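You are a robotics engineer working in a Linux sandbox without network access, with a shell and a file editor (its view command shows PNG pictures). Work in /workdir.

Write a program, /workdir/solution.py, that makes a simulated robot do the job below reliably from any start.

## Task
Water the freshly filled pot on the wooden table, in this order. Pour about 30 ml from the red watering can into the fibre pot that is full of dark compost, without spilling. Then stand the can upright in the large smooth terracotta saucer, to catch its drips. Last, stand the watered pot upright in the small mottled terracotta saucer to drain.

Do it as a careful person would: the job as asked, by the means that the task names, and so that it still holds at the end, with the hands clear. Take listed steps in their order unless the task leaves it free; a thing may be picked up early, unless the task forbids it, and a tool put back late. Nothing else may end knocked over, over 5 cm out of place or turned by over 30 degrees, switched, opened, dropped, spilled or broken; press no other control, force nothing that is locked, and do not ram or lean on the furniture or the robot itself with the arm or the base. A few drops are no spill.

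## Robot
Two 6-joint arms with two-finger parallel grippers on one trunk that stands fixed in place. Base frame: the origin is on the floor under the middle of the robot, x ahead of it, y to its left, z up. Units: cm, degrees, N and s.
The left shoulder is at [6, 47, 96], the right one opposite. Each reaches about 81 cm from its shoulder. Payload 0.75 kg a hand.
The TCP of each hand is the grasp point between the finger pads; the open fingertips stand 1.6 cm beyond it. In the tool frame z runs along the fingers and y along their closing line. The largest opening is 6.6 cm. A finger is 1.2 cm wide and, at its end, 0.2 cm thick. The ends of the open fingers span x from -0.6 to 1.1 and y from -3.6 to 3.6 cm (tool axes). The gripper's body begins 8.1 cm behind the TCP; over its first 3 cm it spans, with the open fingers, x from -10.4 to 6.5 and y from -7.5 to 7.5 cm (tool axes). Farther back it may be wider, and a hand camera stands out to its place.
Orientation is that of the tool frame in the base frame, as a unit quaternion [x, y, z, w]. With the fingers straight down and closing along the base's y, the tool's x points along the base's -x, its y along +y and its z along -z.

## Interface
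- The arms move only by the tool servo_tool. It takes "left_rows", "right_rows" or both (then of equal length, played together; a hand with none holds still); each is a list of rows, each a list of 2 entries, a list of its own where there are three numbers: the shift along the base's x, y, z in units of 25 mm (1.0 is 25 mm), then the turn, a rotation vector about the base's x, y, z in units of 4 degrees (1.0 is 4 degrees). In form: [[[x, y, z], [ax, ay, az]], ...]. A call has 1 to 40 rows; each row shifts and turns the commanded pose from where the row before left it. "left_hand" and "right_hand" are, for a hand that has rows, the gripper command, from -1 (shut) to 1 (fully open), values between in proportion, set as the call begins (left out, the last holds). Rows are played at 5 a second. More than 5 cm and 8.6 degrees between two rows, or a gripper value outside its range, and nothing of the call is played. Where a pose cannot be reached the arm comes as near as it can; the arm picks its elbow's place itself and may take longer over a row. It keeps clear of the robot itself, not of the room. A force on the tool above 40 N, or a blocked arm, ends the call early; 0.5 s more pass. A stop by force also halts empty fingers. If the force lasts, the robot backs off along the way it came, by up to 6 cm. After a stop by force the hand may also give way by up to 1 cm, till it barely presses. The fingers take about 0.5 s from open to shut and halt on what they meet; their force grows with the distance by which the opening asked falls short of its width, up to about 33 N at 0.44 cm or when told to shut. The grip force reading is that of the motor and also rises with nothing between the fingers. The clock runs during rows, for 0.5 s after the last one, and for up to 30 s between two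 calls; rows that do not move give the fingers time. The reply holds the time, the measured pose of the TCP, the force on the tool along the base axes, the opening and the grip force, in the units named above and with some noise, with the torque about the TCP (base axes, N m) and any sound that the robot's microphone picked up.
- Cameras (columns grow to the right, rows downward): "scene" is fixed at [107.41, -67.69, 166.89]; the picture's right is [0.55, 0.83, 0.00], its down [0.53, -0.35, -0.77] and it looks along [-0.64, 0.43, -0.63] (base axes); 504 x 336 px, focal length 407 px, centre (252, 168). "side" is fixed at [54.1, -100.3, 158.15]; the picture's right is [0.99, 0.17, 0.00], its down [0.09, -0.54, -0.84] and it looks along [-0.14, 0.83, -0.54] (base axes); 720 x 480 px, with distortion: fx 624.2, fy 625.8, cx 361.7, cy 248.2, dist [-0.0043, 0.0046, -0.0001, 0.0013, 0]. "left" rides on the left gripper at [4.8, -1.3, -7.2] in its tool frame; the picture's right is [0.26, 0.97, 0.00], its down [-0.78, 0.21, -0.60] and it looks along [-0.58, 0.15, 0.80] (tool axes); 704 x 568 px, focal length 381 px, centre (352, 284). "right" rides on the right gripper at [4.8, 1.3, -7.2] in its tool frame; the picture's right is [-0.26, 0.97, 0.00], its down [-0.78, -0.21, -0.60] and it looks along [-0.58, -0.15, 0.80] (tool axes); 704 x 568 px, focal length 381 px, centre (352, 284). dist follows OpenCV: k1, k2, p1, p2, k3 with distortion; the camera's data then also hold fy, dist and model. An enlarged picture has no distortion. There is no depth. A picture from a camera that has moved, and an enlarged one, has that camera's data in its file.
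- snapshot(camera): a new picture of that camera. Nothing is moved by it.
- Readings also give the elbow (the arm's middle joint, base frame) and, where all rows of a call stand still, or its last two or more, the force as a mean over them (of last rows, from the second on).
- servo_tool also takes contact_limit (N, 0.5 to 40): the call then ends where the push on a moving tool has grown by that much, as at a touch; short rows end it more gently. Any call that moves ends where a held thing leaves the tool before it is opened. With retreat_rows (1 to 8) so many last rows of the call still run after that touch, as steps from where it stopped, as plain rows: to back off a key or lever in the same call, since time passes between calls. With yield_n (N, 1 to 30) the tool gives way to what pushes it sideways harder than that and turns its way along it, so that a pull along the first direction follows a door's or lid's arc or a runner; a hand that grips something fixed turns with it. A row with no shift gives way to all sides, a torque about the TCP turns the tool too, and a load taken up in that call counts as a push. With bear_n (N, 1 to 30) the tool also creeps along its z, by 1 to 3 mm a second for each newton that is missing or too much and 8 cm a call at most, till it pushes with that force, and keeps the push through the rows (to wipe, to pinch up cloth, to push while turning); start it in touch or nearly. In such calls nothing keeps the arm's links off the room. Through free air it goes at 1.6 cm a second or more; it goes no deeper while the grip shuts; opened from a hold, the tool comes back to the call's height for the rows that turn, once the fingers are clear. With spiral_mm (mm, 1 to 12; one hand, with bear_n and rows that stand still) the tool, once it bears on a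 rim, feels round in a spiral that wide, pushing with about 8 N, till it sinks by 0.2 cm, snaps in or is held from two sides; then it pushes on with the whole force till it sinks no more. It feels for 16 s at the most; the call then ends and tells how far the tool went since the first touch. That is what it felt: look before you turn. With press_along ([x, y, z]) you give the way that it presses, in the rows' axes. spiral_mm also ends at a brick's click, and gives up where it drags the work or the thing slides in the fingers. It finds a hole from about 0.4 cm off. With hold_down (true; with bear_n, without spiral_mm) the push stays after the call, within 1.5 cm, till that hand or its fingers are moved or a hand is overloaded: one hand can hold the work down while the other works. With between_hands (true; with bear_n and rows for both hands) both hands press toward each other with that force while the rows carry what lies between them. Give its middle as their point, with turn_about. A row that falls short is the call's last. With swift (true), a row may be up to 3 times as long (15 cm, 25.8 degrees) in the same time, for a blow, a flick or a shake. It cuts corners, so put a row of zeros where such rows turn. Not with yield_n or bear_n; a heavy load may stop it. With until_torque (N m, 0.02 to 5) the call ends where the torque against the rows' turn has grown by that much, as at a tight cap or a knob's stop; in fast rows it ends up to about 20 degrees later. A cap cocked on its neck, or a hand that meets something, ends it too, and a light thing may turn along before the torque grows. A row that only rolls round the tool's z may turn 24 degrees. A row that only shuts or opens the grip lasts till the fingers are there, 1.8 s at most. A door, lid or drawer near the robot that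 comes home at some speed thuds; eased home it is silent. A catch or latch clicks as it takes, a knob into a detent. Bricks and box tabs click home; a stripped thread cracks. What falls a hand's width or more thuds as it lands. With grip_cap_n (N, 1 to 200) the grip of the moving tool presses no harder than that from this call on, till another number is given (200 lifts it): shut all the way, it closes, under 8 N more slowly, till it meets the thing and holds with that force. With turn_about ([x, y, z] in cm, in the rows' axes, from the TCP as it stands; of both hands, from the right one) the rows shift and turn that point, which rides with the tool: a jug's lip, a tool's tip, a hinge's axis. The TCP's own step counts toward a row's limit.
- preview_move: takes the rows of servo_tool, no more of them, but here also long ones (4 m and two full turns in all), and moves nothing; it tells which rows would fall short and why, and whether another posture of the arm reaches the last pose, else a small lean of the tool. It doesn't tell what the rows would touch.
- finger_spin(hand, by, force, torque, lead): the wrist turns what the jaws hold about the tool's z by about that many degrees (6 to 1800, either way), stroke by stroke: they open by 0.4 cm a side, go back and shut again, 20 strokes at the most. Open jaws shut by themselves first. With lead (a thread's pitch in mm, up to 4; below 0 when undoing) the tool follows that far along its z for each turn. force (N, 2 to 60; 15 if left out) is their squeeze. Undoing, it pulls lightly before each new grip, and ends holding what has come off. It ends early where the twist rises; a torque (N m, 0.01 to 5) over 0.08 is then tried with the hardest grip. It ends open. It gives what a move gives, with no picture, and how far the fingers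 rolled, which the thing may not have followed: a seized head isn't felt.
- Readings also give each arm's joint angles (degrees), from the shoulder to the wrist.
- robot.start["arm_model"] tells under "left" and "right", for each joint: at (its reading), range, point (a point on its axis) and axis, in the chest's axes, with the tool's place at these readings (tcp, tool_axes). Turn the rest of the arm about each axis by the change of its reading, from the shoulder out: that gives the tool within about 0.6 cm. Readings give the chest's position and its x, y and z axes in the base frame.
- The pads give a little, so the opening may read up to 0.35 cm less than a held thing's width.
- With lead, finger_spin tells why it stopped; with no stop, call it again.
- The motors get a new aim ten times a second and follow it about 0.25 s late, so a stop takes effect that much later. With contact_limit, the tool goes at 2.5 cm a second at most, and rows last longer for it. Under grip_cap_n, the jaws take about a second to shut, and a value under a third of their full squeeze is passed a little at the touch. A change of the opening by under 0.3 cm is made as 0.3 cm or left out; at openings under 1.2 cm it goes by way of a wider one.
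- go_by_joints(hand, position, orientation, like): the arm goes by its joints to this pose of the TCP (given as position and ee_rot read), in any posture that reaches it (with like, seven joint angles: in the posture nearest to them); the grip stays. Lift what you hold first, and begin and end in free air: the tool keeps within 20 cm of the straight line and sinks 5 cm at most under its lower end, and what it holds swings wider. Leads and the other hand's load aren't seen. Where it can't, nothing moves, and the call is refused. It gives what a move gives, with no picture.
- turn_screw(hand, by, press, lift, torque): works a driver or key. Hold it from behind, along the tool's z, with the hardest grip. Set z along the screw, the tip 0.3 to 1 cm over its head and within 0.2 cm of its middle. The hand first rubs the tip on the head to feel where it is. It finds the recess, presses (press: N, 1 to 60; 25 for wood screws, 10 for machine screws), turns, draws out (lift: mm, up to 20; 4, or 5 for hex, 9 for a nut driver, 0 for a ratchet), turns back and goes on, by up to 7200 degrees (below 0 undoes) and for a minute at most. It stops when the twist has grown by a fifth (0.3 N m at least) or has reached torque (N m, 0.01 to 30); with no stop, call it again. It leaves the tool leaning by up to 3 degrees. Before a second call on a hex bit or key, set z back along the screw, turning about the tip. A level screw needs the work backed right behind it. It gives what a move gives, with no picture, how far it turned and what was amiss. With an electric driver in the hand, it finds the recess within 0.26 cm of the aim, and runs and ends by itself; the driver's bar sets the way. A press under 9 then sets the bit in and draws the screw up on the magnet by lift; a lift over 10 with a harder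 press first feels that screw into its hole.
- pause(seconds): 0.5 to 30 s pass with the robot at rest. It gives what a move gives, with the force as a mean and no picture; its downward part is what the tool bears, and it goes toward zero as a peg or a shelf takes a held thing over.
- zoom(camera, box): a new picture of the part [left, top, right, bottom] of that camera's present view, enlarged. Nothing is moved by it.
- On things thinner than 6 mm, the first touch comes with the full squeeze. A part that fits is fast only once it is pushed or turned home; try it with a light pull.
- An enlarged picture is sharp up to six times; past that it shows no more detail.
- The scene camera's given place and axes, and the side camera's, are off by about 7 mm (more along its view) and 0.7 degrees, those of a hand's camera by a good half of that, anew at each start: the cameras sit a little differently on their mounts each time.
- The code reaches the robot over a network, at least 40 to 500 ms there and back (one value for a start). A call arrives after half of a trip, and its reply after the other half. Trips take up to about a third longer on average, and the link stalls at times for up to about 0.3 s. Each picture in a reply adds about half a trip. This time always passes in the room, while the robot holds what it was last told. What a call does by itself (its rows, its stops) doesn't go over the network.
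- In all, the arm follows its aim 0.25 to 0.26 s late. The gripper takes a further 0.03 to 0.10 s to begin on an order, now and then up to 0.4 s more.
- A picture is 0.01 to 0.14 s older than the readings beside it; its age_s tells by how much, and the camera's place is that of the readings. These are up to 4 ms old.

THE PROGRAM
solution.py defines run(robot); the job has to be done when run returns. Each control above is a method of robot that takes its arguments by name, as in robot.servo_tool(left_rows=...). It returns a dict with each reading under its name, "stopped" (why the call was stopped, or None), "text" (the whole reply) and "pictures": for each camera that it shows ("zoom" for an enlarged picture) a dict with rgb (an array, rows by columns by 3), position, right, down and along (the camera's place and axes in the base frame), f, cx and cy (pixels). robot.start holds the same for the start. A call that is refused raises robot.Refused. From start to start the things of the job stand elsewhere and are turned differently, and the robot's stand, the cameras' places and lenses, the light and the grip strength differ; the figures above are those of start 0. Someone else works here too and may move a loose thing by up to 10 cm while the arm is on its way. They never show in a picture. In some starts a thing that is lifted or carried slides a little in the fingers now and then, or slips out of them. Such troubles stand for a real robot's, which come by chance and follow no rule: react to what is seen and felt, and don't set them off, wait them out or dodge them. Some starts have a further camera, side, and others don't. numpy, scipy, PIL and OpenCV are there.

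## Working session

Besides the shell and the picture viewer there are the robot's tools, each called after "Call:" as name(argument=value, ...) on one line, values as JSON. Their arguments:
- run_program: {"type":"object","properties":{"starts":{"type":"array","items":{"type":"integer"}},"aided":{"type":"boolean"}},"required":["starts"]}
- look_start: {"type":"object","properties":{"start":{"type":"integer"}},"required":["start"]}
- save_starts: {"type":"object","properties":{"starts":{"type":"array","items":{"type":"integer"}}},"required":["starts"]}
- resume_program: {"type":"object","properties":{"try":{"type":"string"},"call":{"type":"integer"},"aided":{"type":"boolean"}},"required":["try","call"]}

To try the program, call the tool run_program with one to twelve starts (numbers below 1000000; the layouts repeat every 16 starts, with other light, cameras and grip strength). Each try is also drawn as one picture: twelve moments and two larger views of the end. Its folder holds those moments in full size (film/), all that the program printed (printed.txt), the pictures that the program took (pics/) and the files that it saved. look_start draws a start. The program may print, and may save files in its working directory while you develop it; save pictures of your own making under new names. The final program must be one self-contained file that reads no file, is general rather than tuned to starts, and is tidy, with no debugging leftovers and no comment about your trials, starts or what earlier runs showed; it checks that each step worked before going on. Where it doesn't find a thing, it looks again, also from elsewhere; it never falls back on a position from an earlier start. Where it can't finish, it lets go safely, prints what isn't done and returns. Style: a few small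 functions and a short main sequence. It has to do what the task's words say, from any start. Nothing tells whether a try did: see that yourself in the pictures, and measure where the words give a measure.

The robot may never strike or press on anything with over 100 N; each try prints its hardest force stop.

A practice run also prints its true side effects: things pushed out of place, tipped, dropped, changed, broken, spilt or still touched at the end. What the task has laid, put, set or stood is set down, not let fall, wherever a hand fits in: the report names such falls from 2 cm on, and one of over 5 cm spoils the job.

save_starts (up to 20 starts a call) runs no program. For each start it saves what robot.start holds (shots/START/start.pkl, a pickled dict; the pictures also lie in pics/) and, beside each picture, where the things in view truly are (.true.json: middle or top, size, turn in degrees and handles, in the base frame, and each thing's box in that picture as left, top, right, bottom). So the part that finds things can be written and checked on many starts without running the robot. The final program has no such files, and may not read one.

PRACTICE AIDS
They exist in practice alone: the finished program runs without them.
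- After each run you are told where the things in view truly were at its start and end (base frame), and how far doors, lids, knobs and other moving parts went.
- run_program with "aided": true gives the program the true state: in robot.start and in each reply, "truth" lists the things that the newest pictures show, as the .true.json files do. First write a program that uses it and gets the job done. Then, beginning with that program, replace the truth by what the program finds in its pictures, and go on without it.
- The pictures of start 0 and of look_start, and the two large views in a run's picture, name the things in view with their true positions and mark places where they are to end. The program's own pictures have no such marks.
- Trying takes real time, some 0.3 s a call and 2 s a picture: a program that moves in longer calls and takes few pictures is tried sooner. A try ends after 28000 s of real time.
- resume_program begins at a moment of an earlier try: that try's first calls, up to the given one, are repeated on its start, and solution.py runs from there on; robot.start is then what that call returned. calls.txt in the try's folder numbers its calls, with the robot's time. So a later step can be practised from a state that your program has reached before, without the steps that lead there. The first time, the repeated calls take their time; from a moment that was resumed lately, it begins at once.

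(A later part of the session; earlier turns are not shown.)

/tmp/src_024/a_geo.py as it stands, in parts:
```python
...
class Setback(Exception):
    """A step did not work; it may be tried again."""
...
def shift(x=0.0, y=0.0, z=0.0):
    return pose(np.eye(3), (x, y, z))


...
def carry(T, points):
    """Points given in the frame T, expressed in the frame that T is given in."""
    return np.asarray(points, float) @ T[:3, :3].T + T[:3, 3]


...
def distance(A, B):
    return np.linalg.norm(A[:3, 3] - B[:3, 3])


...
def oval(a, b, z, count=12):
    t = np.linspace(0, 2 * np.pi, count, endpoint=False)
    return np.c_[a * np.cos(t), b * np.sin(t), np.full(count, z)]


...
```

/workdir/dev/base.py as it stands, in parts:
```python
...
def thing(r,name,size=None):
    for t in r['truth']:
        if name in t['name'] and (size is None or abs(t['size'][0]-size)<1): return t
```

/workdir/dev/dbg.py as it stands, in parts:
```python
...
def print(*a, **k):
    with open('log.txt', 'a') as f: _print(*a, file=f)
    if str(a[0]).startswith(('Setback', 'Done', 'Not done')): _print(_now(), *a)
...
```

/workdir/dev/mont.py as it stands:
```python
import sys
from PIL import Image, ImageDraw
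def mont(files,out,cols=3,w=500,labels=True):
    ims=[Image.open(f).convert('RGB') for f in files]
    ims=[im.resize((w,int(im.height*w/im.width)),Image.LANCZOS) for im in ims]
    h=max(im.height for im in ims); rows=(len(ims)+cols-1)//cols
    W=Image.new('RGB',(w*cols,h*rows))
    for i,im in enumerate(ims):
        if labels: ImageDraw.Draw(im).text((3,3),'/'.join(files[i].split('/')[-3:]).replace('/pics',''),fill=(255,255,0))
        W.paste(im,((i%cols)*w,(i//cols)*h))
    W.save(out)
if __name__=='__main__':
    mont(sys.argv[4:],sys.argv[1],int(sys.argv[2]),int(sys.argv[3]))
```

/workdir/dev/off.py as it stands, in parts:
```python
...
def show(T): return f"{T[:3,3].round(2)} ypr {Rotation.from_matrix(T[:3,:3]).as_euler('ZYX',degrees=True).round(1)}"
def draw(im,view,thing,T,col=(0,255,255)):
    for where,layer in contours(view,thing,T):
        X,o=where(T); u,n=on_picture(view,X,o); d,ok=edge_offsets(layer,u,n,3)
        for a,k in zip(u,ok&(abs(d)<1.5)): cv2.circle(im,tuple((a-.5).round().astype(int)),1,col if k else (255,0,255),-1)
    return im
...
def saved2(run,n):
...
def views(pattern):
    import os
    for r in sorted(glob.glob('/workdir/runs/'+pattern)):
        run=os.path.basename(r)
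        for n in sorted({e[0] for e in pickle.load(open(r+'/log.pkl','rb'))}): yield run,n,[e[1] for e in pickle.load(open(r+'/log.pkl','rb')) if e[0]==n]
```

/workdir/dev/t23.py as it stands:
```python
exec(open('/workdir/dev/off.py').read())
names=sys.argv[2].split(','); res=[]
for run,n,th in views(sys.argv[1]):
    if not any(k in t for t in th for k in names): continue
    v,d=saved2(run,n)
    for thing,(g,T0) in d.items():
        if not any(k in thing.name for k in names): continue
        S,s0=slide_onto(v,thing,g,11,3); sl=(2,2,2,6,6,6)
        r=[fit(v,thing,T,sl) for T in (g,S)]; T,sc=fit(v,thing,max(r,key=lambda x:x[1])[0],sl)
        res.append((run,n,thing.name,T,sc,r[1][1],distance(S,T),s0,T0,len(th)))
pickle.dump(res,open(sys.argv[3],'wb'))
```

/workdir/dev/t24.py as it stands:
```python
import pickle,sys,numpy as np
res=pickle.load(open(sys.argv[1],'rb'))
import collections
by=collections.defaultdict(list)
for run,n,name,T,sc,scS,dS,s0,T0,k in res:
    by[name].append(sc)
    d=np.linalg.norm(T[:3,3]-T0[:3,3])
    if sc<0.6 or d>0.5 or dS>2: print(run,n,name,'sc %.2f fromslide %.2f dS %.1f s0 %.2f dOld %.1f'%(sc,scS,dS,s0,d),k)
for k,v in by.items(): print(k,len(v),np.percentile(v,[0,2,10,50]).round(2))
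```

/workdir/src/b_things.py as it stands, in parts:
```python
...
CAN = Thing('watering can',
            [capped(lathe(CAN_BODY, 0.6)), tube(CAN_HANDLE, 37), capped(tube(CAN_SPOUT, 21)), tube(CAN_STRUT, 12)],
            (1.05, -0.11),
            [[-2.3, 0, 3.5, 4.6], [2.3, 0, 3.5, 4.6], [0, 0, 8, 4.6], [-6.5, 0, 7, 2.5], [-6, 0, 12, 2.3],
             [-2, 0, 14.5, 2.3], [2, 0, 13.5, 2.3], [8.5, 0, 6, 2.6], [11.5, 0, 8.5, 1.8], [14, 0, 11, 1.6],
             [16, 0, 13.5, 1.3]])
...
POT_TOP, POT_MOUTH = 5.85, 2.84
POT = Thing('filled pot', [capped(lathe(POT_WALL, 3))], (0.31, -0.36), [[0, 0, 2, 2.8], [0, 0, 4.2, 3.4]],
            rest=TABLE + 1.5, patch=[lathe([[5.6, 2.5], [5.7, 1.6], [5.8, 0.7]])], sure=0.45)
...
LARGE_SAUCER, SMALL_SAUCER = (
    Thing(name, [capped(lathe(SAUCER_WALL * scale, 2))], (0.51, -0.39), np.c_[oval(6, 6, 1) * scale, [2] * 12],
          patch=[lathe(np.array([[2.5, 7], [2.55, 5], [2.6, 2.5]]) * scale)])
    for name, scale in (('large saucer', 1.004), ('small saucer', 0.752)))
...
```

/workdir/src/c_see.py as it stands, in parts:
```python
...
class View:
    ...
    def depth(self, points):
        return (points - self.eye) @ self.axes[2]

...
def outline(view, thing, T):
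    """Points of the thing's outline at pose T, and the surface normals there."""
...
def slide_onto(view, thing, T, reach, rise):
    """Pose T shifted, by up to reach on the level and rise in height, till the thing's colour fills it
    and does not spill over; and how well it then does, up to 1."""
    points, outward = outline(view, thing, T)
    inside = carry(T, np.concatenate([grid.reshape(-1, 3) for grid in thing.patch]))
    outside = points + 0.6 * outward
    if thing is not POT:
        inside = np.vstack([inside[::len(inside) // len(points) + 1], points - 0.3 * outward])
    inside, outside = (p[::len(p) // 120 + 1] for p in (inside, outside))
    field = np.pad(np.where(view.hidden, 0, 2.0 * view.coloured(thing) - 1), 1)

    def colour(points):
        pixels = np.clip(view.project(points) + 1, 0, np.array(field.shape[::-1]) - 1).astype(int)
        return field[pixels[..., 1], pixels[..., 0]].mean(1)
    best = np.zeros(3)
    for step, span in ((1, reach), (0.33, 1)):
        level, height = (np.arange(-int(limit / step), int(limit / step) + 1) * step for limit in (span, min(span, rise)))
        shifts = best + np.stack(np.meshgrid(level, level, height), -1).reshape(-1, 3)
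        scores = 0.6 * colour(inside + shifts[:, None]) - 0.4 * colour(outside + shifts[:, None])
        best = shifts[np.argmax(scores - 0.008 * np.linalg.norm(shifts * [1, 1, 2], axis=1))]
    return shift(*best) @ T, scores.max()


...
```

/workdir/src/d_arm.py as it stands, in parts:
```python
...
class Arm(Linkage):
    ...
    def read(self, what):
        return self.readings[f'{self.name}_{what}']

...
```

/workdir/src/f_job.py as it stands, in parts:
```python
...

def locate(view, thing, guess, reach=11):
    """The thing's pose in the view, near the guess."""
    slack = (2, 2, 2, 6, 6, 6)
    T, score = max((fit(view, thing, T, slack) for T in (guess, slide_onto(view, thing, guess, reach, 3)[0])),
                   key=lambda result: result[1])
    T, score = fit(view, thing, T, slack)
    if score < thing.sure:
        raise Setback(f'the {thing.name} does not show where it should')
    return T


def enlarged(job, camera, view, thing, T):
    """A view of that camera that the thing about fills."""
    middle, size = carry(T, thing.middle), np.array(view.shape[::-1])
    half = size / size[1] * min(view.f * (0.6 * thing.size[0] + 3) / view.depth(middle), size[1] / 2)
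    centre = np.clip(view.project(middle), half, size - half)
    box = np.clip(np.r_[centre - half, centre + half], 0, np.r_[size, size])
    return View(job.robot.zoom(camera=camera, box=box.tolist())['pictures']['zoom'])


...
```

```bash
cd /workdir && python3 - <<'E'
s=open('src/c_see.py').read()
old=s[s.index("    points, outward = outline(view, thing, T)\n    inside = carry"):s.index("    inside, outside = (p[::len(p)")]
new='''    inside = carry(T, np.concatenate([grid.reshape(-1, 3) for grid in thing.patch]))
    if thing is POT:
        outside = carry(T, oval(POT_MOUTH + 0.35, POT_MOUTH + 0.35, POT_TOP, 60))
    else:
        points, outward = outline(view, thing, T)
        inside = np.vstack([inside[::len(inside) // len(points) + 1], points - 0.3 * outward])
        outside = points + 0.6 * outward
'''
s=s.replace(old,new)
open('src/c_see.py','w').write(s)
E
python3 dev/t23.py '024*' filled /tmp/o2.pkl; python3 dev/t24.py /tmp/o2.pkl; grep -n "see#5[2-5]" runs/024_start109/log.txt; python3 dev/mont.py my/a.png 3 500 runs/024_start109/v052.jpg runs/024_start109/v053.jpg runs/024_start109/v055.jpg
```

```text
024_start100 19 filled pot sc 0.73 fromslide 0.77 dS 2.9 s0 1.00 dOld 0.0 2
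024_start100 48 filled pot sc 0.74 fromslide 0.42 dS 3.4 s0 0.85 dOld 0.1 1
024_start100 51 filled pot sc 0.65 fromslide 0.37 dS 8.1 s0 0.59 dOld 0.0 1
024_start101 19 filled pot sc 0.77 fromslide 0.80 dS 2.5 s0 0.98 dOld 0.1 2
024_start101 21 filled pot sc 0.67 fromslide 0.69 dS 2.4 s0 0.99 dOld 0.0 2
024_start101 25 filled pot sc 0.75 fromslide 0.73 dS 2.4 s0 0.98 dOld 0.0 2
024_start101 26 filled pot sc 0.70 fromslide 0.71 dS 2.0 s0 0.92 dOld 0.0 2
024_start101 28 filled pot sc 0.66 fromslide 0.68 dS 3.2 s0 0.98 dOld 0.1 2
024_start101 29 filled pot sc 0.72 fromslide 0.73 dS 2.7 s0 0.98 dOld 0.0 2
024_start101 30 filled pot sc 0.67 fromslide 0.71 dS 2.9 s0 0.98 dOld 0.1 2
024_start101 32 filled pot sc 0.70 fromslide 0.73 dS 2.3 s0 0.93 dOld 0.1 2
024_start101 35 filled pot sc 0.67 fromslide 0.68 dS 2.5 s0 0.95 dOld 0.0 2
024_start101 36 filled pot sc 0.68 fromslide 0.72 dS 3.1 s0 0.97 dOld 0.0 2
024_start101 37 filled pot sc 0.67 fromslide 0.69 dS 3.1 s0 0.97 dOld 0.0 2
024_start101 63 filled pot sc 0.72 fromslide 0.34 dS 3.5 s0 0.71 dOld 0.0 1
024_start102 20 filled pot sc 0.60 fromslide 0.67 dS 0.5 s0 0.94 dOld 0.1 2
024_start103 18 filled pot sc 0.79 fromslide 0.82 dS 3.0 s0 0.97 dOld 0.0 2
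024_start103 51 filled pot sc 0.79 fromslide 0.40 dS 3.1 s0 0.73 dOld 0.0 1
024_start103 52 filled pot sc 0.61 fromslide 0.42 dS 4.3 s0 0.60 dOld 0.0 1
024_start104 19 filled pot sc 0.74 fromslide 0.77 dS 2.7 s0 1.00 dOld 0.1 2
024_start104 24 filled pot sc 0.73 fromslide 0.74 dS 2.1 s0 1.00 dOld 0.1 2
024_start104 32 filled pot sc 0.71 fromslide 0.71 dS 2.6 s0 0.92 dOld 0.0 2
024_start104 77 filled pot sc 0.44 fromslide 0.47 dS 0.5 s0 0.80 dOld 3.8 1
024_start104 79 filled pot sc 0.76 fromslide 0.41 dS 2.2 s0 0.72 dOld 0.0 1
024_start106 24 filled pot sc 0.76 fromslide 0.69 dS 3.1 s0 0.97 dOld 0.0 2
024_start106 25 filled pot sc 0.75 fromslide 0.75 dS 2.0 s0 0.94 dOld 0.0 2
024_start106 28 filled pot sc 0.68 fromslide 0.63 dS 3.3 s0 0.95 dOld 0.1 2
024_start106 35 filled pot sc 0.78 fromslide 0.81 dS 3.1 s0 0.97 dOld 0.1 2
024_start106 50 filled pot sc 0.60 fromslide 0.31 dS 3.2 s0 0.57 dOld 0.0 1
024_start108 29 filled pot sc 0.68 fromslide 0.67 dS 3.3 s0 1.00 dOld 0.0 2
024_start108 30 filled pot sc 0.65 fromslide 0.65 dS 2.5 s0 1.00 dOld 0.0 2
024_start108 31 filled pot sc 0.72 fromslide 0.71 dS 2.5 s0 0.95 dOld 0.0 2
024_start108 33 filled pot sc 0.71 fromslide 0.72 dS 2.5 s0 0.98 dOld 0.0 2
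024_start109 55 filled pot sc 0.62 fromslide 0.31 dS 5.7 s0 0.57 dOld 0.0 1
024_start110 19 filled pot sc 0.83 fromslide 0.81 dS 2.9 s0 0.97 dOld 0.0 2
024_start110 50 filled pot sc 0.73 fromslide 0.32 dS 3.1 s0 0.66 dOld 0.0 1
024_start110 51 filled pot sc 0.68 fromslide 0.33 dS 8.3 s0 0.54 dOld 0.0 1
024_start111 16 filled pot sc 0.72 fromslide 0.70 dS 2.5 s0 1.00 dOld 0.0 2
024_start111 24 filled pot sc 0.64 fromslide 0.62 dS 3.8 s0 1.00 dOld 0.0 2
024_start111 25 filled pot sc 0.66 fromslide 0.64 dS 3.4 s0 1.00 dOld 0.0 2
024_start111 26 filled pot sc 0.68 fromslide 0.66 dS 2.8 s0 1.00 dOld 0.0 2
024_start111 27 filled pot sc 0.66 fromslide 0.67 dS 2.1 s0 0.98 dOld 0.1 2
024_start111 28 filled pot sc 0.60 fromslide 0.57 dS 3.2 s0 1.00 dOld 0.0 2
024_start111 29 filled pot sc 0.55 fromslide 0.57 dS 2.2 s0 1.00 dOld 0.0 2
024_start111 33 filled pot sc 0.65 fromslide 0.58 dS 3.0 s0 1.00 dOld 0.0 2
024_start111 38 filled pot sc 0.69 fromslide 0.67 dS 2.4 s0 1.00 dOld 0.1 2
024_start111 53 filled pot sc 0.75 fromslide 0.35 dS 3.2 s0 0.72 dOld 0.0 1
024_start111 54 filled pot sc 0.58 fromslide 0.60 dS 0.5 s0 0.61 dOld 0.0 1
filled pot 234 [0.44 0.6  0.65 0.73]
100: 179.0   see#52 filled  [57.83  5.23 86.09] ypr [-0.1  1.9 -6. ] [0.4, 0.75, 0.75] off 0.8 d 21
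101: 182.2   see#53 filled  [58.57  5.65 86.3 ] ypr [-0.2  2.7 -5.8] [0.66, 0.69, 0.67] off 0.9 d 18
102: 185.0   see#54 filled  [58.72  5.73 86.48] ypr [-0.2  2.9 -5.7] [0.69, 0.67, 0.72] off 0.2 d 14
103: 190.5   see#55 filled  [58.81  5.86 86.61] ypr [-0.2  2.7 -6.6] [0.64, 0.65, 0.65] off 0.2 d 9
```

View /workdir/my/a.png

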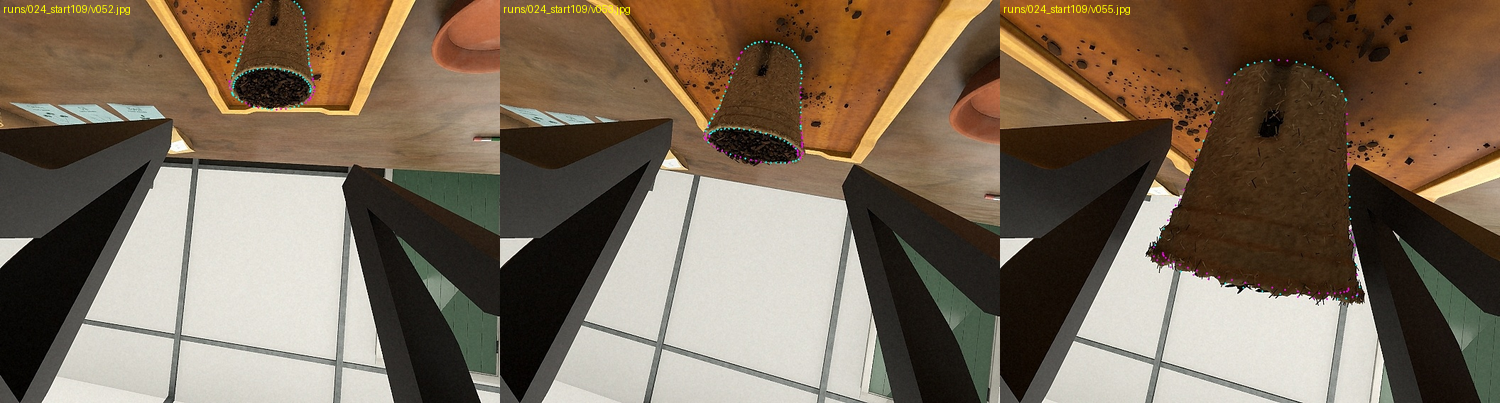

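```bash
cd /workdir && python3 - <<'E'
s=open('src/f_job.py').read()
old=s[s.index("def locate("):s.index("def enlarged(")]
new='''def locate(view, thing, guess):
    """The thing's pose in the view, near the guess or as far from it as it may have been moved."""
    slack, best, best_score = (2, 2, 2, 6, 6, 6), None, thing.sure
    slid = slide_onto(view, thing, guess, 11, 3)[0]
    around = [shift(*2 * side * axis) @ T for axis in np.eye(3) for side in (1, -1) for T in (slid, guess)]
    for T in [guess, slid] + around:
        T, score = fit(view, thing, fit(view, thing, T, slack)[0], slack)
        if score > best_score:
            best, best_score = T, score
        if best_score > thing.sure + 0.15:
            break
    if best is None:
        raise Setback(f'the {thing.name} does not show where it should')
    return best


'''
s=s.replace(old,new)
open('src/f_job.py','w').write(s)
E
cat > dev/t25.py <<'E'
exec(open('/workdir/dev/off.py').read())
names=sys.argv[2].split(','); every=int(sys.argv[3]); rng=np.random.default_rng(1)
CAN.sure,POT.sure,LARGE_SAUCER.sure,SMALL_SAUCER.sure=0.6,0.5,0.47,0.47
_fit=fit; SC=[]
def fit(*a):
    r=_fit(*a); SC.append(r); return r
def loc(v,thing,g):
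    SC.clear()
    try: T=locate(v,thing,g)
    except Setback: return None,max(s for _,s in SC)
    return T,[s for t,s in SC if t is T][0]
cnt=collections.Counter(); k=0
for run,n,th in views(sys.argv[1]):
    if not any(k_ in t for t in th for k_ in names): continue
    k+=1
    if k%every: continue
    v,d=saved2(run,n)
    for thing,(g,T0) in d.items():
        if not any(k_ in thing.name for k_ in names): continue
        t=time.time(); T,sc=loc(v,thing,g); dt=time.time()-t
        if T is None: print(run,n,thing.name,'UNFOUND %.2f'%sc); cnt[thing.name,'unfound']+=1; continue
        if distance(T,T0)>0.5 or dt>1.5: print(run,n,thing.name,'differs %.1f sc %.2f n %d %.1fs'%(distance(T,T0),sc,len(SC),dt))
        a=rng.uniform(0,6.28); r=rng.uniform(2,10); g2=shift(r*np.cos(a),r*np.sin(a))@g
        T2,sc2=loc(v,thing,g2)
        res='fail' if T2 is None else 'ok' if distance(T2,T)<0.6 else 'WRONG'
        cnt[thing.name,res]+=1
        if res!='ok': print(run,n,thing.name,res,'moved %.1f'%r,'sc %.2f vs %.2f'%(sc2,sc),'' if T2 is None else 'd %.1f'%distance(T,T2), 'depth %.0f'%v.depth(T[:3,3]))
print(sorted(cnt.items()))
E
python3 dev/t25.py '024*' water,saucer 2 > /tmp/a.txt & python3 dev/t25.py '024*' filled 1 > /tmp/b.txt; wait; cat /tmp/a.txt /tmp/b.txt
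```

```text
024_start102 55 small saucer WRONG moved 2.6 sc 0.81 vs 0.89 d 2.5 depth 17
024_start104 41 large saucer differs 1.4 sc 0.70 n 22 0.5s
024_start105 12 watering can differs 3.6 sc 0.79 n 4 0.1s
024_start105 30 watering can differs 2.3 sc 0.81 n 4 0.2s
024_start105 48 watering can differs 2.3 sc 0.80 n 4 0.2s
024_start107 49 watering can fail moved 8.4 sc 0.57 vs 0.84  depth 13
024_start108 23 watering can differs 0.5 sc 0.89 n 2 0.1s
024_start108 58 small saucer differs 3.7 sc 0.72 n 4 0.2s
024_start108 62 small saucer WRONG moved 7.0 sc 0.55 vs 0.72 d 5.4 depth 16
024_start110 55 small saucer WRONG moved 8.2 sc 0.56 vs 0.89 d 4.1 depth 17
024_start111 61 small saucer fail moved 9.9 sc 0.00 vs 0.68  depth 11
[(('large saucer', 'ok'), 24), (('small saucer', 'WRONG'), 3), (('small saucer', 'fail'), 1), (('small saucer', 'ok'), 12), (('watering can', 'fail'), 1), (('watering can', 'ok'), 157)]
024_start101 64 filled pot differs 0.1 sc 0.63 n 28 2.0s
024_start102 56 filled pot WRONG moved 8.3 sc 0.68 vs 0.74 d 8.0 depth 19
024_start103 52 filled pot differs 0.0 sc 0.62 n 28 1.9s
024_start103 52 filled pot fail moved 6.8 sc 0.46 vs 0.62  depth 9
024_start106 50 filled pot WRONG moved 9.0 sc 0.52 vs 0.60 d 1.4 depth 9
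024_start109 55 filled pot differs 2.0 sc 0.65 n 24 1.2s
024_start109 55 filled pot fail moved 5.5 sc 0.55 vs 0.65  depth 9
024_start111 32 filled pot differs 0.2 sc 0.64 n 28 1.6s
024_start111 54 filled pot differs 1.9 sc 0.67 n 12 0.7s
024_start111 54 filled pot WRONG moved 7.7 sc 0.60 vs 0.67 d 1.9 depth 7
[(('filled pot', 'WRONG'), 3), (('filled pot', 'fail'), 2), (('filled pot', 'ok'), 229)]
```

```bash
cd /workdir && python3 - <<'E'
s=open('src/f_job.py').read()
old=s[s.index("    for T in [guess, slid] + around:"):s.index("    if best is None:")]
new='''    for count, T in enumerate([guess, slid] + around):
        T, score = fit(view, thing, fit(view, thing, T, slack)[0], slack)
        score -= 0.03 * min(distance(T, guess), 3)
        if score > best_score:
            best, best_score = T, score
        if count and best_score > thing.sure + 0.12:
            break
'''
s=s.replace(old,new)
open('src/f_job.py','w').write(s)
E
cat > dev/t26.py <<'E'
exec(open('/workdir/dev/off.py').read())
ims=[]
for run,n in [('024_start102',55),('024_start108',62),('024_start110',55),('024_start111',61),('024_start104',41),('024_start102',56)]:
    v,d=saved2(run,n)
    for th,(g,T0) in d.items():
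        if 'saucer' not in th.name: continue
        T=locate(v,th,g); im=v.raw[...,::-1].copy(); im[v.hidden]=im[v.hidden]//2+np.uint8([60,0,0]); draw(im,v,th,T); cv2.imwrite(f'/tmp/{run}_{n}.png',im); ims.append(f'/tmp/{run}_{n}.png')
        print(run,n,show(g),show(T))
print(' '.join(ims))
E
python3 dev/t26.py > /tmp/o.txt; cat /tmp/o.txt; python3 dev/mont.py my/a.png 3 500 $(tail -1 /tmp/o.txt)
```

```text
024_start102 55 [64.56 21.04 83.98] ypr [ 0.   1.8 -0.8] [64.87 20.93 84.21] ypr [ 0.   0.4 -1.8]
024_start108 62 [54.92 25.69 85.54] ypr [-0.3 -3.6  4.4] [55.07 25.58 85.6 ] ypr [-0.2 -2.1  2.3]
024_start110 55 [61.65 19.1  85.29] ypr [ 0.  -1.9 -0.6] [61.6  19.07 85.43] ypr [ 0.  -2.1  0.4]
024_start111 61 [58.18 24.61 85.  ] ypr [0. 0. 0.] [55.   23.64 85.49] ypr [0.  1.1 5.1]
024_start104 41 [36.9  -8.39 83.93] ypr [0. 0. 0.] [38.57 -8.03 85.62] ypr [-0.   3.1 -0.1]
024_start102 56 [64.87 20.94 84.21] ypr [ 0.   0.3 -1.7] [64.53 20.96 84.06] ypr [ 0.   1.3 -2.4]
/tmp/024_start102_55.png /tmp/024_start108_62.png /tmp/024_start110_55.png /tmp/024_start111_61.png /tmp/024_start104_41.png /tmp/024_start102_56.png
```

View /workdir/my/a.png

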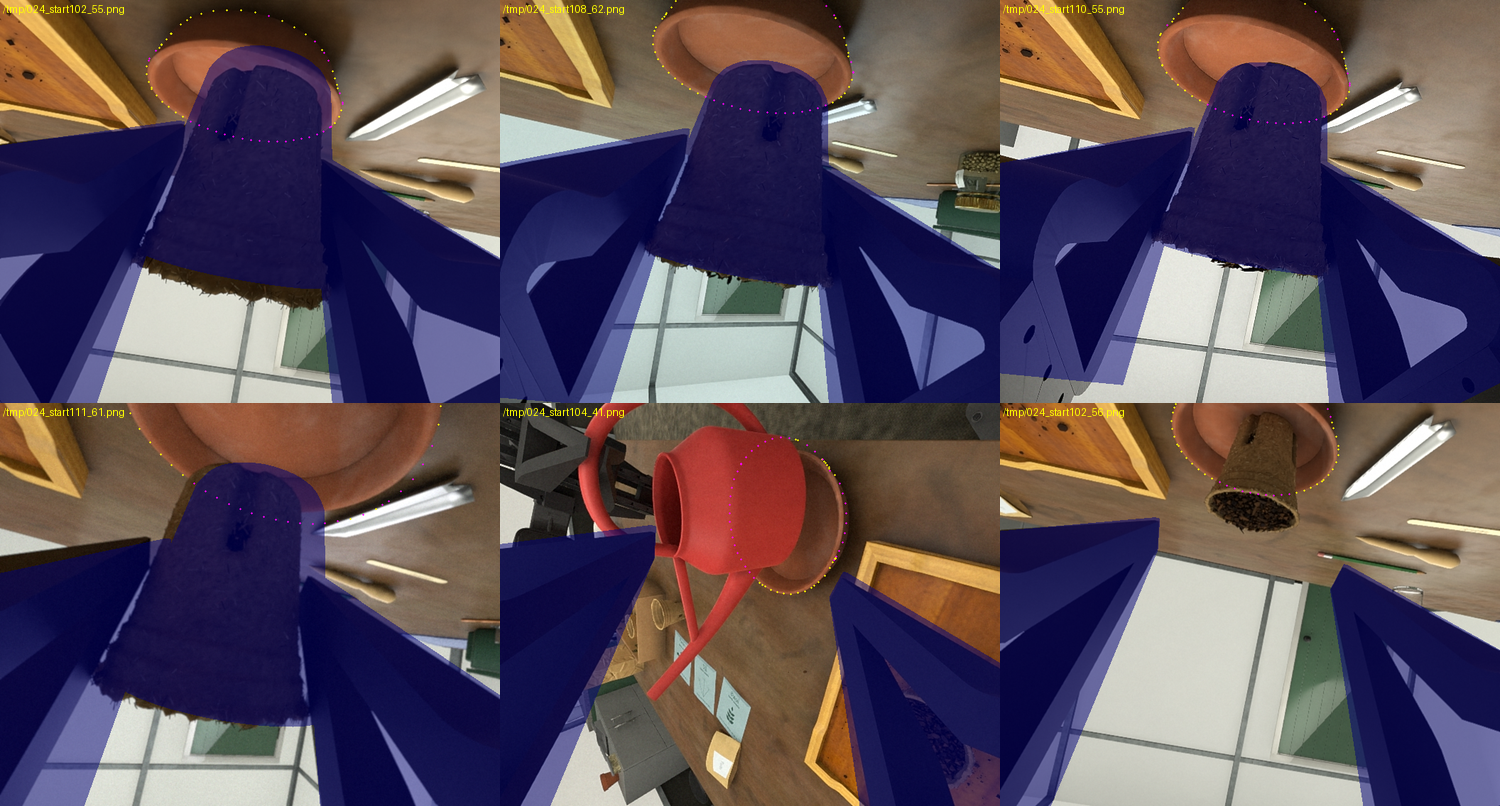

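```bash
cd /workdir && grep -h " find " runs/024*/log.txt | sed 's/.*find //' | sort | awk '{print}' | cut -c1-90 | grep -i "pot" ; for r in runs/024*; do ls $r/pics | grep -c side; done | tr '\n' ' '; cat runs/024_start104/log.txt | sed -n 1,200p | grep -v "see#" | cut -c1-200
```

```text
filled pot [48.4  10.04] 0 [0.74, 0.14, 0.19]
filled pot [48.41 10.02] 0 [0.71, 0.12, 0.15]
filled pot [48.44 10.08] 0 [0.73, 0.1]
filled pot [49.68  8.62] 0 [0.77, 0.11, 0.0]
filled pot [49.68  8.63] 0 [0.77, 0.0, 0.35]
filled pot [49.7  8.6] 0 [0.81, 0.0, 0.23]
filled pot [49.7  8.6] 0 [0.82, 0.0, 0.29]
filled pot [49.71  8.58] 0 [0.82, 0.0, 0.2]
filled pot [52.68  4.02] 0 [0.76, 0.12, 0.0]
filled pot [52.77  3.96] 0 [0.74, 0.11, 0.28]
filled pot [52.79  3.97] 0 [0.72, 0.0, 0.08]
filled pot [53.57  9.5 ] 0 [0.82, 0.24]
filled pot [53.58  9.49] 0 [0.82, 0.32]
filled pot [53.69  9.45] 0 [0.81, 0.31, 0.0]
filled pot [53.76  1.78] 0 [0.79, 0.0, 0.22]
filled pot [53.77  1.77] 0 [0.79, 0.0, 0.28]
filled pot [53.78  1.75] 0 [0.76, 0.0, 0.19]
filled pot [53.78  1.75] 0 [0.77, 0.0, 0.23]
filled pot [53.78  1.76] 0 [0.77, 0.0, 0.18]
filled pot [53.95  6.73] 0 [0.67, 0.22]
filled pot [53.98  6.72] 0 [0.69, 0.27]
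filled pot [53.98  6.72] 0 [0.74, 0.18]
filled pot [54.56  4.05] 0 [0.76, 0.09, 0.11]
filled pot [54.58  4.09] 0 [0.46, 0.0]
filled pot [54.8   4.36] 0 [0.59, 0.0, 0.1]
filled pot [55.84  5.46] 0 [0.86]
filled pot [55.89  5.42] 0 [0.88]
filled pot [55.92  5.35] 0 [0.86]
filled pot [57.92  4.59] 0 [0.63, 0.0, 0.1]
filled pot [57.94  4.6 ] 0 [0.63, 0.0, 0.0]
filled pot [57.96  4.59] 0 [0.65, 0.0, 0.0]
filled pot [57.99 -0.41] 0 [0.79, 0.14, 0.24]
filled pot [58.03 -0.4 ] 0 [0.78, 0.19, 0.27]
filled pot [58.03 -0.4 ] 0 [0.78, 0.25, 0.0]
filled pot [58.51  6.34] 0 [0.27, 0.45]
filled pot [58.52  6.6 ] 0 [0.74, 0.25, 0.74]
filled pot [58.53  6.6 ] 0 [0.77, 0.21, 0.71]
filled pot [58.54  1.12] 0 [0.78, 0.22, 0.0]
filled pot [58.56  1.1 ] 0 [0.76, 0.25]
filled pot [58.56  1.11] 0 [0.78, 0.27]
4 2 2 2 6 2 2 2 2 2 2 2    0.0 find filled pot [48.44 10.08] 0 [0.73, 0.1]
   0.0 find watering can [ 51.64 -16.45] -90 [0.91, 0.39, 0.3]
   3.6 plan_grasp [-2.9  0.  15.8] ypr [180.  16.  90.] q [ 71.  16. 119.  76. -76.  30.]
  32.9 pick width 0.8 force 20.0 tool in thing [-3.06  0.34 15.85] ypr [-179.8   16.9   89.7] bias [ 0.    0.   -0.61] ypr [ 0.   1.2 -1.2] mount [ 0.11  0.36 -0.31] 0.78
  32.9 find filled pot [48.4  10.04] 0 [0.74, 0.14, 0.19]
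  44.9 watch [-17.  28.  48. -57. 115. -47.] eye [-1. 13. 24.]
  49.6 bring err [-0.14  0.02  0.57  0.56  0.27 -0.01] width 0.8
  51.1 vertical [-0.05 -0.04  1.  ] by pot [-0.06 -0.03  1.  ] by arm [ 0.   -0.05  1.  ]
  51.1 water_volume V 262.6 tilt 15.5 lat 31 fwd 9 n 116/116 x -4.0..2.2 slope 0.5
  53.6 bring err [ 0.05  0.08  0.29  0.22  0.02 -0.13] width 0.8
  55.0 bring err [-0.19 -0.03 -0.04  0.03  0.46 -0.07] width 0.8
  55.0 water_volume V 264.4 tilt 25.0 lat 30 fwd -2 n 124/124 x -3.1..3.3 slope -0.0
  55.0 water_volume V 264.2 tilt 25.1 lat 30 fwd -3 n 125/125 x -3.1..3.3 slope 0.0
  55.0 steady_volume 264.3 lip [-1.08 -0.16  9.91]
  61.8 burst rest 24.5 tilt 33.3 s 1.77 poured~ 13.0
  61.8 water_volume V 263.8 tilt 24.5 lat 30 fwd -2 n 126/126 x -3.2..3.2 slope 0.1
  61.8 water_volume V 264.1 tilt 24.5 lat 30 fwd -2 n 126/126 x -3.2..3.2 slope 0.0
  61.8 steady_volume 263.9 lip [-1.11 -0.02 10.32]
  68.4 burst rest 24.5 tilt 34.2 s 1.77 poured~ 13.4
  68.4 water_volume V 257.2 tilt 24.7 lat 30 fwd -3 n 125/125 x -3.0..3.4 slope 0.2
  68.4 water_volume V 257.8 tilt 24.7 lat 30 fwd -3 n 125/125 x -3.0..3.4 slope 0.1
  68.4 steady_volume 257.5 lip [-0.93 -0.07 10.32]
  76.1 burst rest 24.5 tilt 34.4 s 3.00 poured~ 17.0
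  76.1 water_volume V 247.8 tilt 24.7 lat 30 fwd -4 n 123/123 x -2.9..3.4 slope 0.1
  76.1 water_volume V 248.2 tilt 24.7 lat 30 fwd -4 n 125/125 x -3.0..3.5 slope 0.0
  76.1 steady_volume 248.0 lip [-0.94 -0.08 10.28]
  83.8 burst rest 24.5 tilt 34.8 s 3.00 poured~ 25.7
  83.8 water_volume V 237.6 tilt 24.5 lat 30 fwd -4 n 124/124 x -2.9..3.5 slope -0.0
  83.8 water_volume V 236.7 tilt 24.6 lat 30 fwd -4 n 125/125 x -3.0..3.5 slope -0.2
  83.8 steady_volume 237.1 lip [-1.04 -0.11 10.38]
  89.3 burst rest 24.5 tilt 35.1 s 0.49 poured~ 30.0
  89.3 water_volume V 235.4 tilt 24.8 lat 30 fwd -4 n 125/125 x -2.9..3.5 slope 0.0
  89.3 water_volume V 234.6 tilt 24.8 lat 30 fwd -4 n 125/125 x -2.9..3.6 slope -0.0
  89.3 steady_volume 235.0 lip [-1.12 -0.05 10.19]
  96.4 find large saucer [38.5  -9.37] 0 [0.65, 0.0]
  96.4 plan_seat [38.5  -9.37 85.8 ] ypr [3.3 0.  0. ] q [ 30.  12. 115. -74. -69. 124.]
 108.8 watch [-37.  17.  84. -50.  65.  -4.] eye [20. -6. 20.]
Setback: the large saucer does not show where it should.
 121.8 watch [-64.  23.  54.  51. 105. 109.] eye [-16.   3.  39.]
 132.4 watch [ -48.   31.   47.   -8.   50. -164.] eye [-5. 15. 36.]
 146.0 watch [-47. -12.  99.  49.  86. 112.] eye [-16.   3.  39.]
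Setback: the large saucer was not found.
 163.7 watch [ -27.    8.   71.  -25.   65. -110.] eye [-7.  7. 39.]
 173.8 watch [ -43.   12.   80.  -25.   26. -135.] eye [-8. 22. 37.]
 185.5 watch [-10.  20.  58. -25. 115. -20.] eye [-11.   3.  34.]
Setback: the large saucer was not found.
 192.3 find large saucer [39.09 -8.69] 0 [0.0, 0.58]
 192.3 plan_seat [39.09 -8.69 85.8 ] ypr [3.3 0.  0. ] q [ 31.  14. 113. -73. -68. 124.]
 204.7 watch [-49. -13. 107. -31.  44. -25.] eye [29.  2. 26.]
 204.7 aim load in target [-1.51  1.46  5.48] ypr [0.1 5.4 1.6]
 206.4 bring err [-0.09  0.02  0.17 -0.05  0.34  0.09] width 0.8
 206.4 aim load in target [-0.13  0.01  4.42] ypr [ 0.  -0.5 -0.2]
 208.4 bring err [-0.08  0.09  0.12  0.05  0.06  0.12] width 0.8
 208.4 aim load in target [0.04 0.08 2.06] ypr [0.  1.3 1.1]
 208.4 aim load in target [0.04 0.08 2.06] ypr [0.  1.3 1.1]
 220.9 set_down [ 41.11 -10.17  85.19] ypr [ 3.5 -4.6 -3.6]
 232.5 find filled pot [48.41 10.02] 0 [0.71, 0.12, 0.15]
 232.5 plan_grasp [-0.4  0.   3.6] ypr [180.  48. 180.] q [-66.  12.  97.  52.  60. -89.]
 252.0 pick width 5.15 force 3.4 tool in thing [ 0.18 -0.14  3.74] ypr [-180.    47.8 -179.7] bias [0.   0.   0.57] ypr [-0.  -2.9  2.2] mount [ 0.11 -0.18  0.41] 1.00
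 252.0 find small saucer [53.18 27.67] 0 [1.0]
 252.0 plan_seat [53.18 27.67 85.61] ypr [15.2  0.   0. ] q [ -44.   12.  112.   65.   48. -101.]
 255.1 aim load in target [-6.15  1.06  5.33] ypr [-0.  -0.7  1. ]
 256.5 bring err [-0.03  0.02 -0.01 -0.11  0.07  0.11] width 5.15
 256.5 aim load in target [-6.37  0.13  5.58] ypr [-0.   0.8 -0.9]
 259.4 bring err [-0.19 -0.03  0.03  0.06 -0.04 -0.16] width 5.15
 259.4 aim load in target [-0.19  0.02  3.15] ypr [-0.2 -0.1  0. ]
 272.0 set_down [53.88 26.59 86.5 ] ypr [15.1 -2.8  2.1]
Done: 29 ml poured, and the can and the pot stand in their saucers.
 277.0 cpu 51 views 86
```

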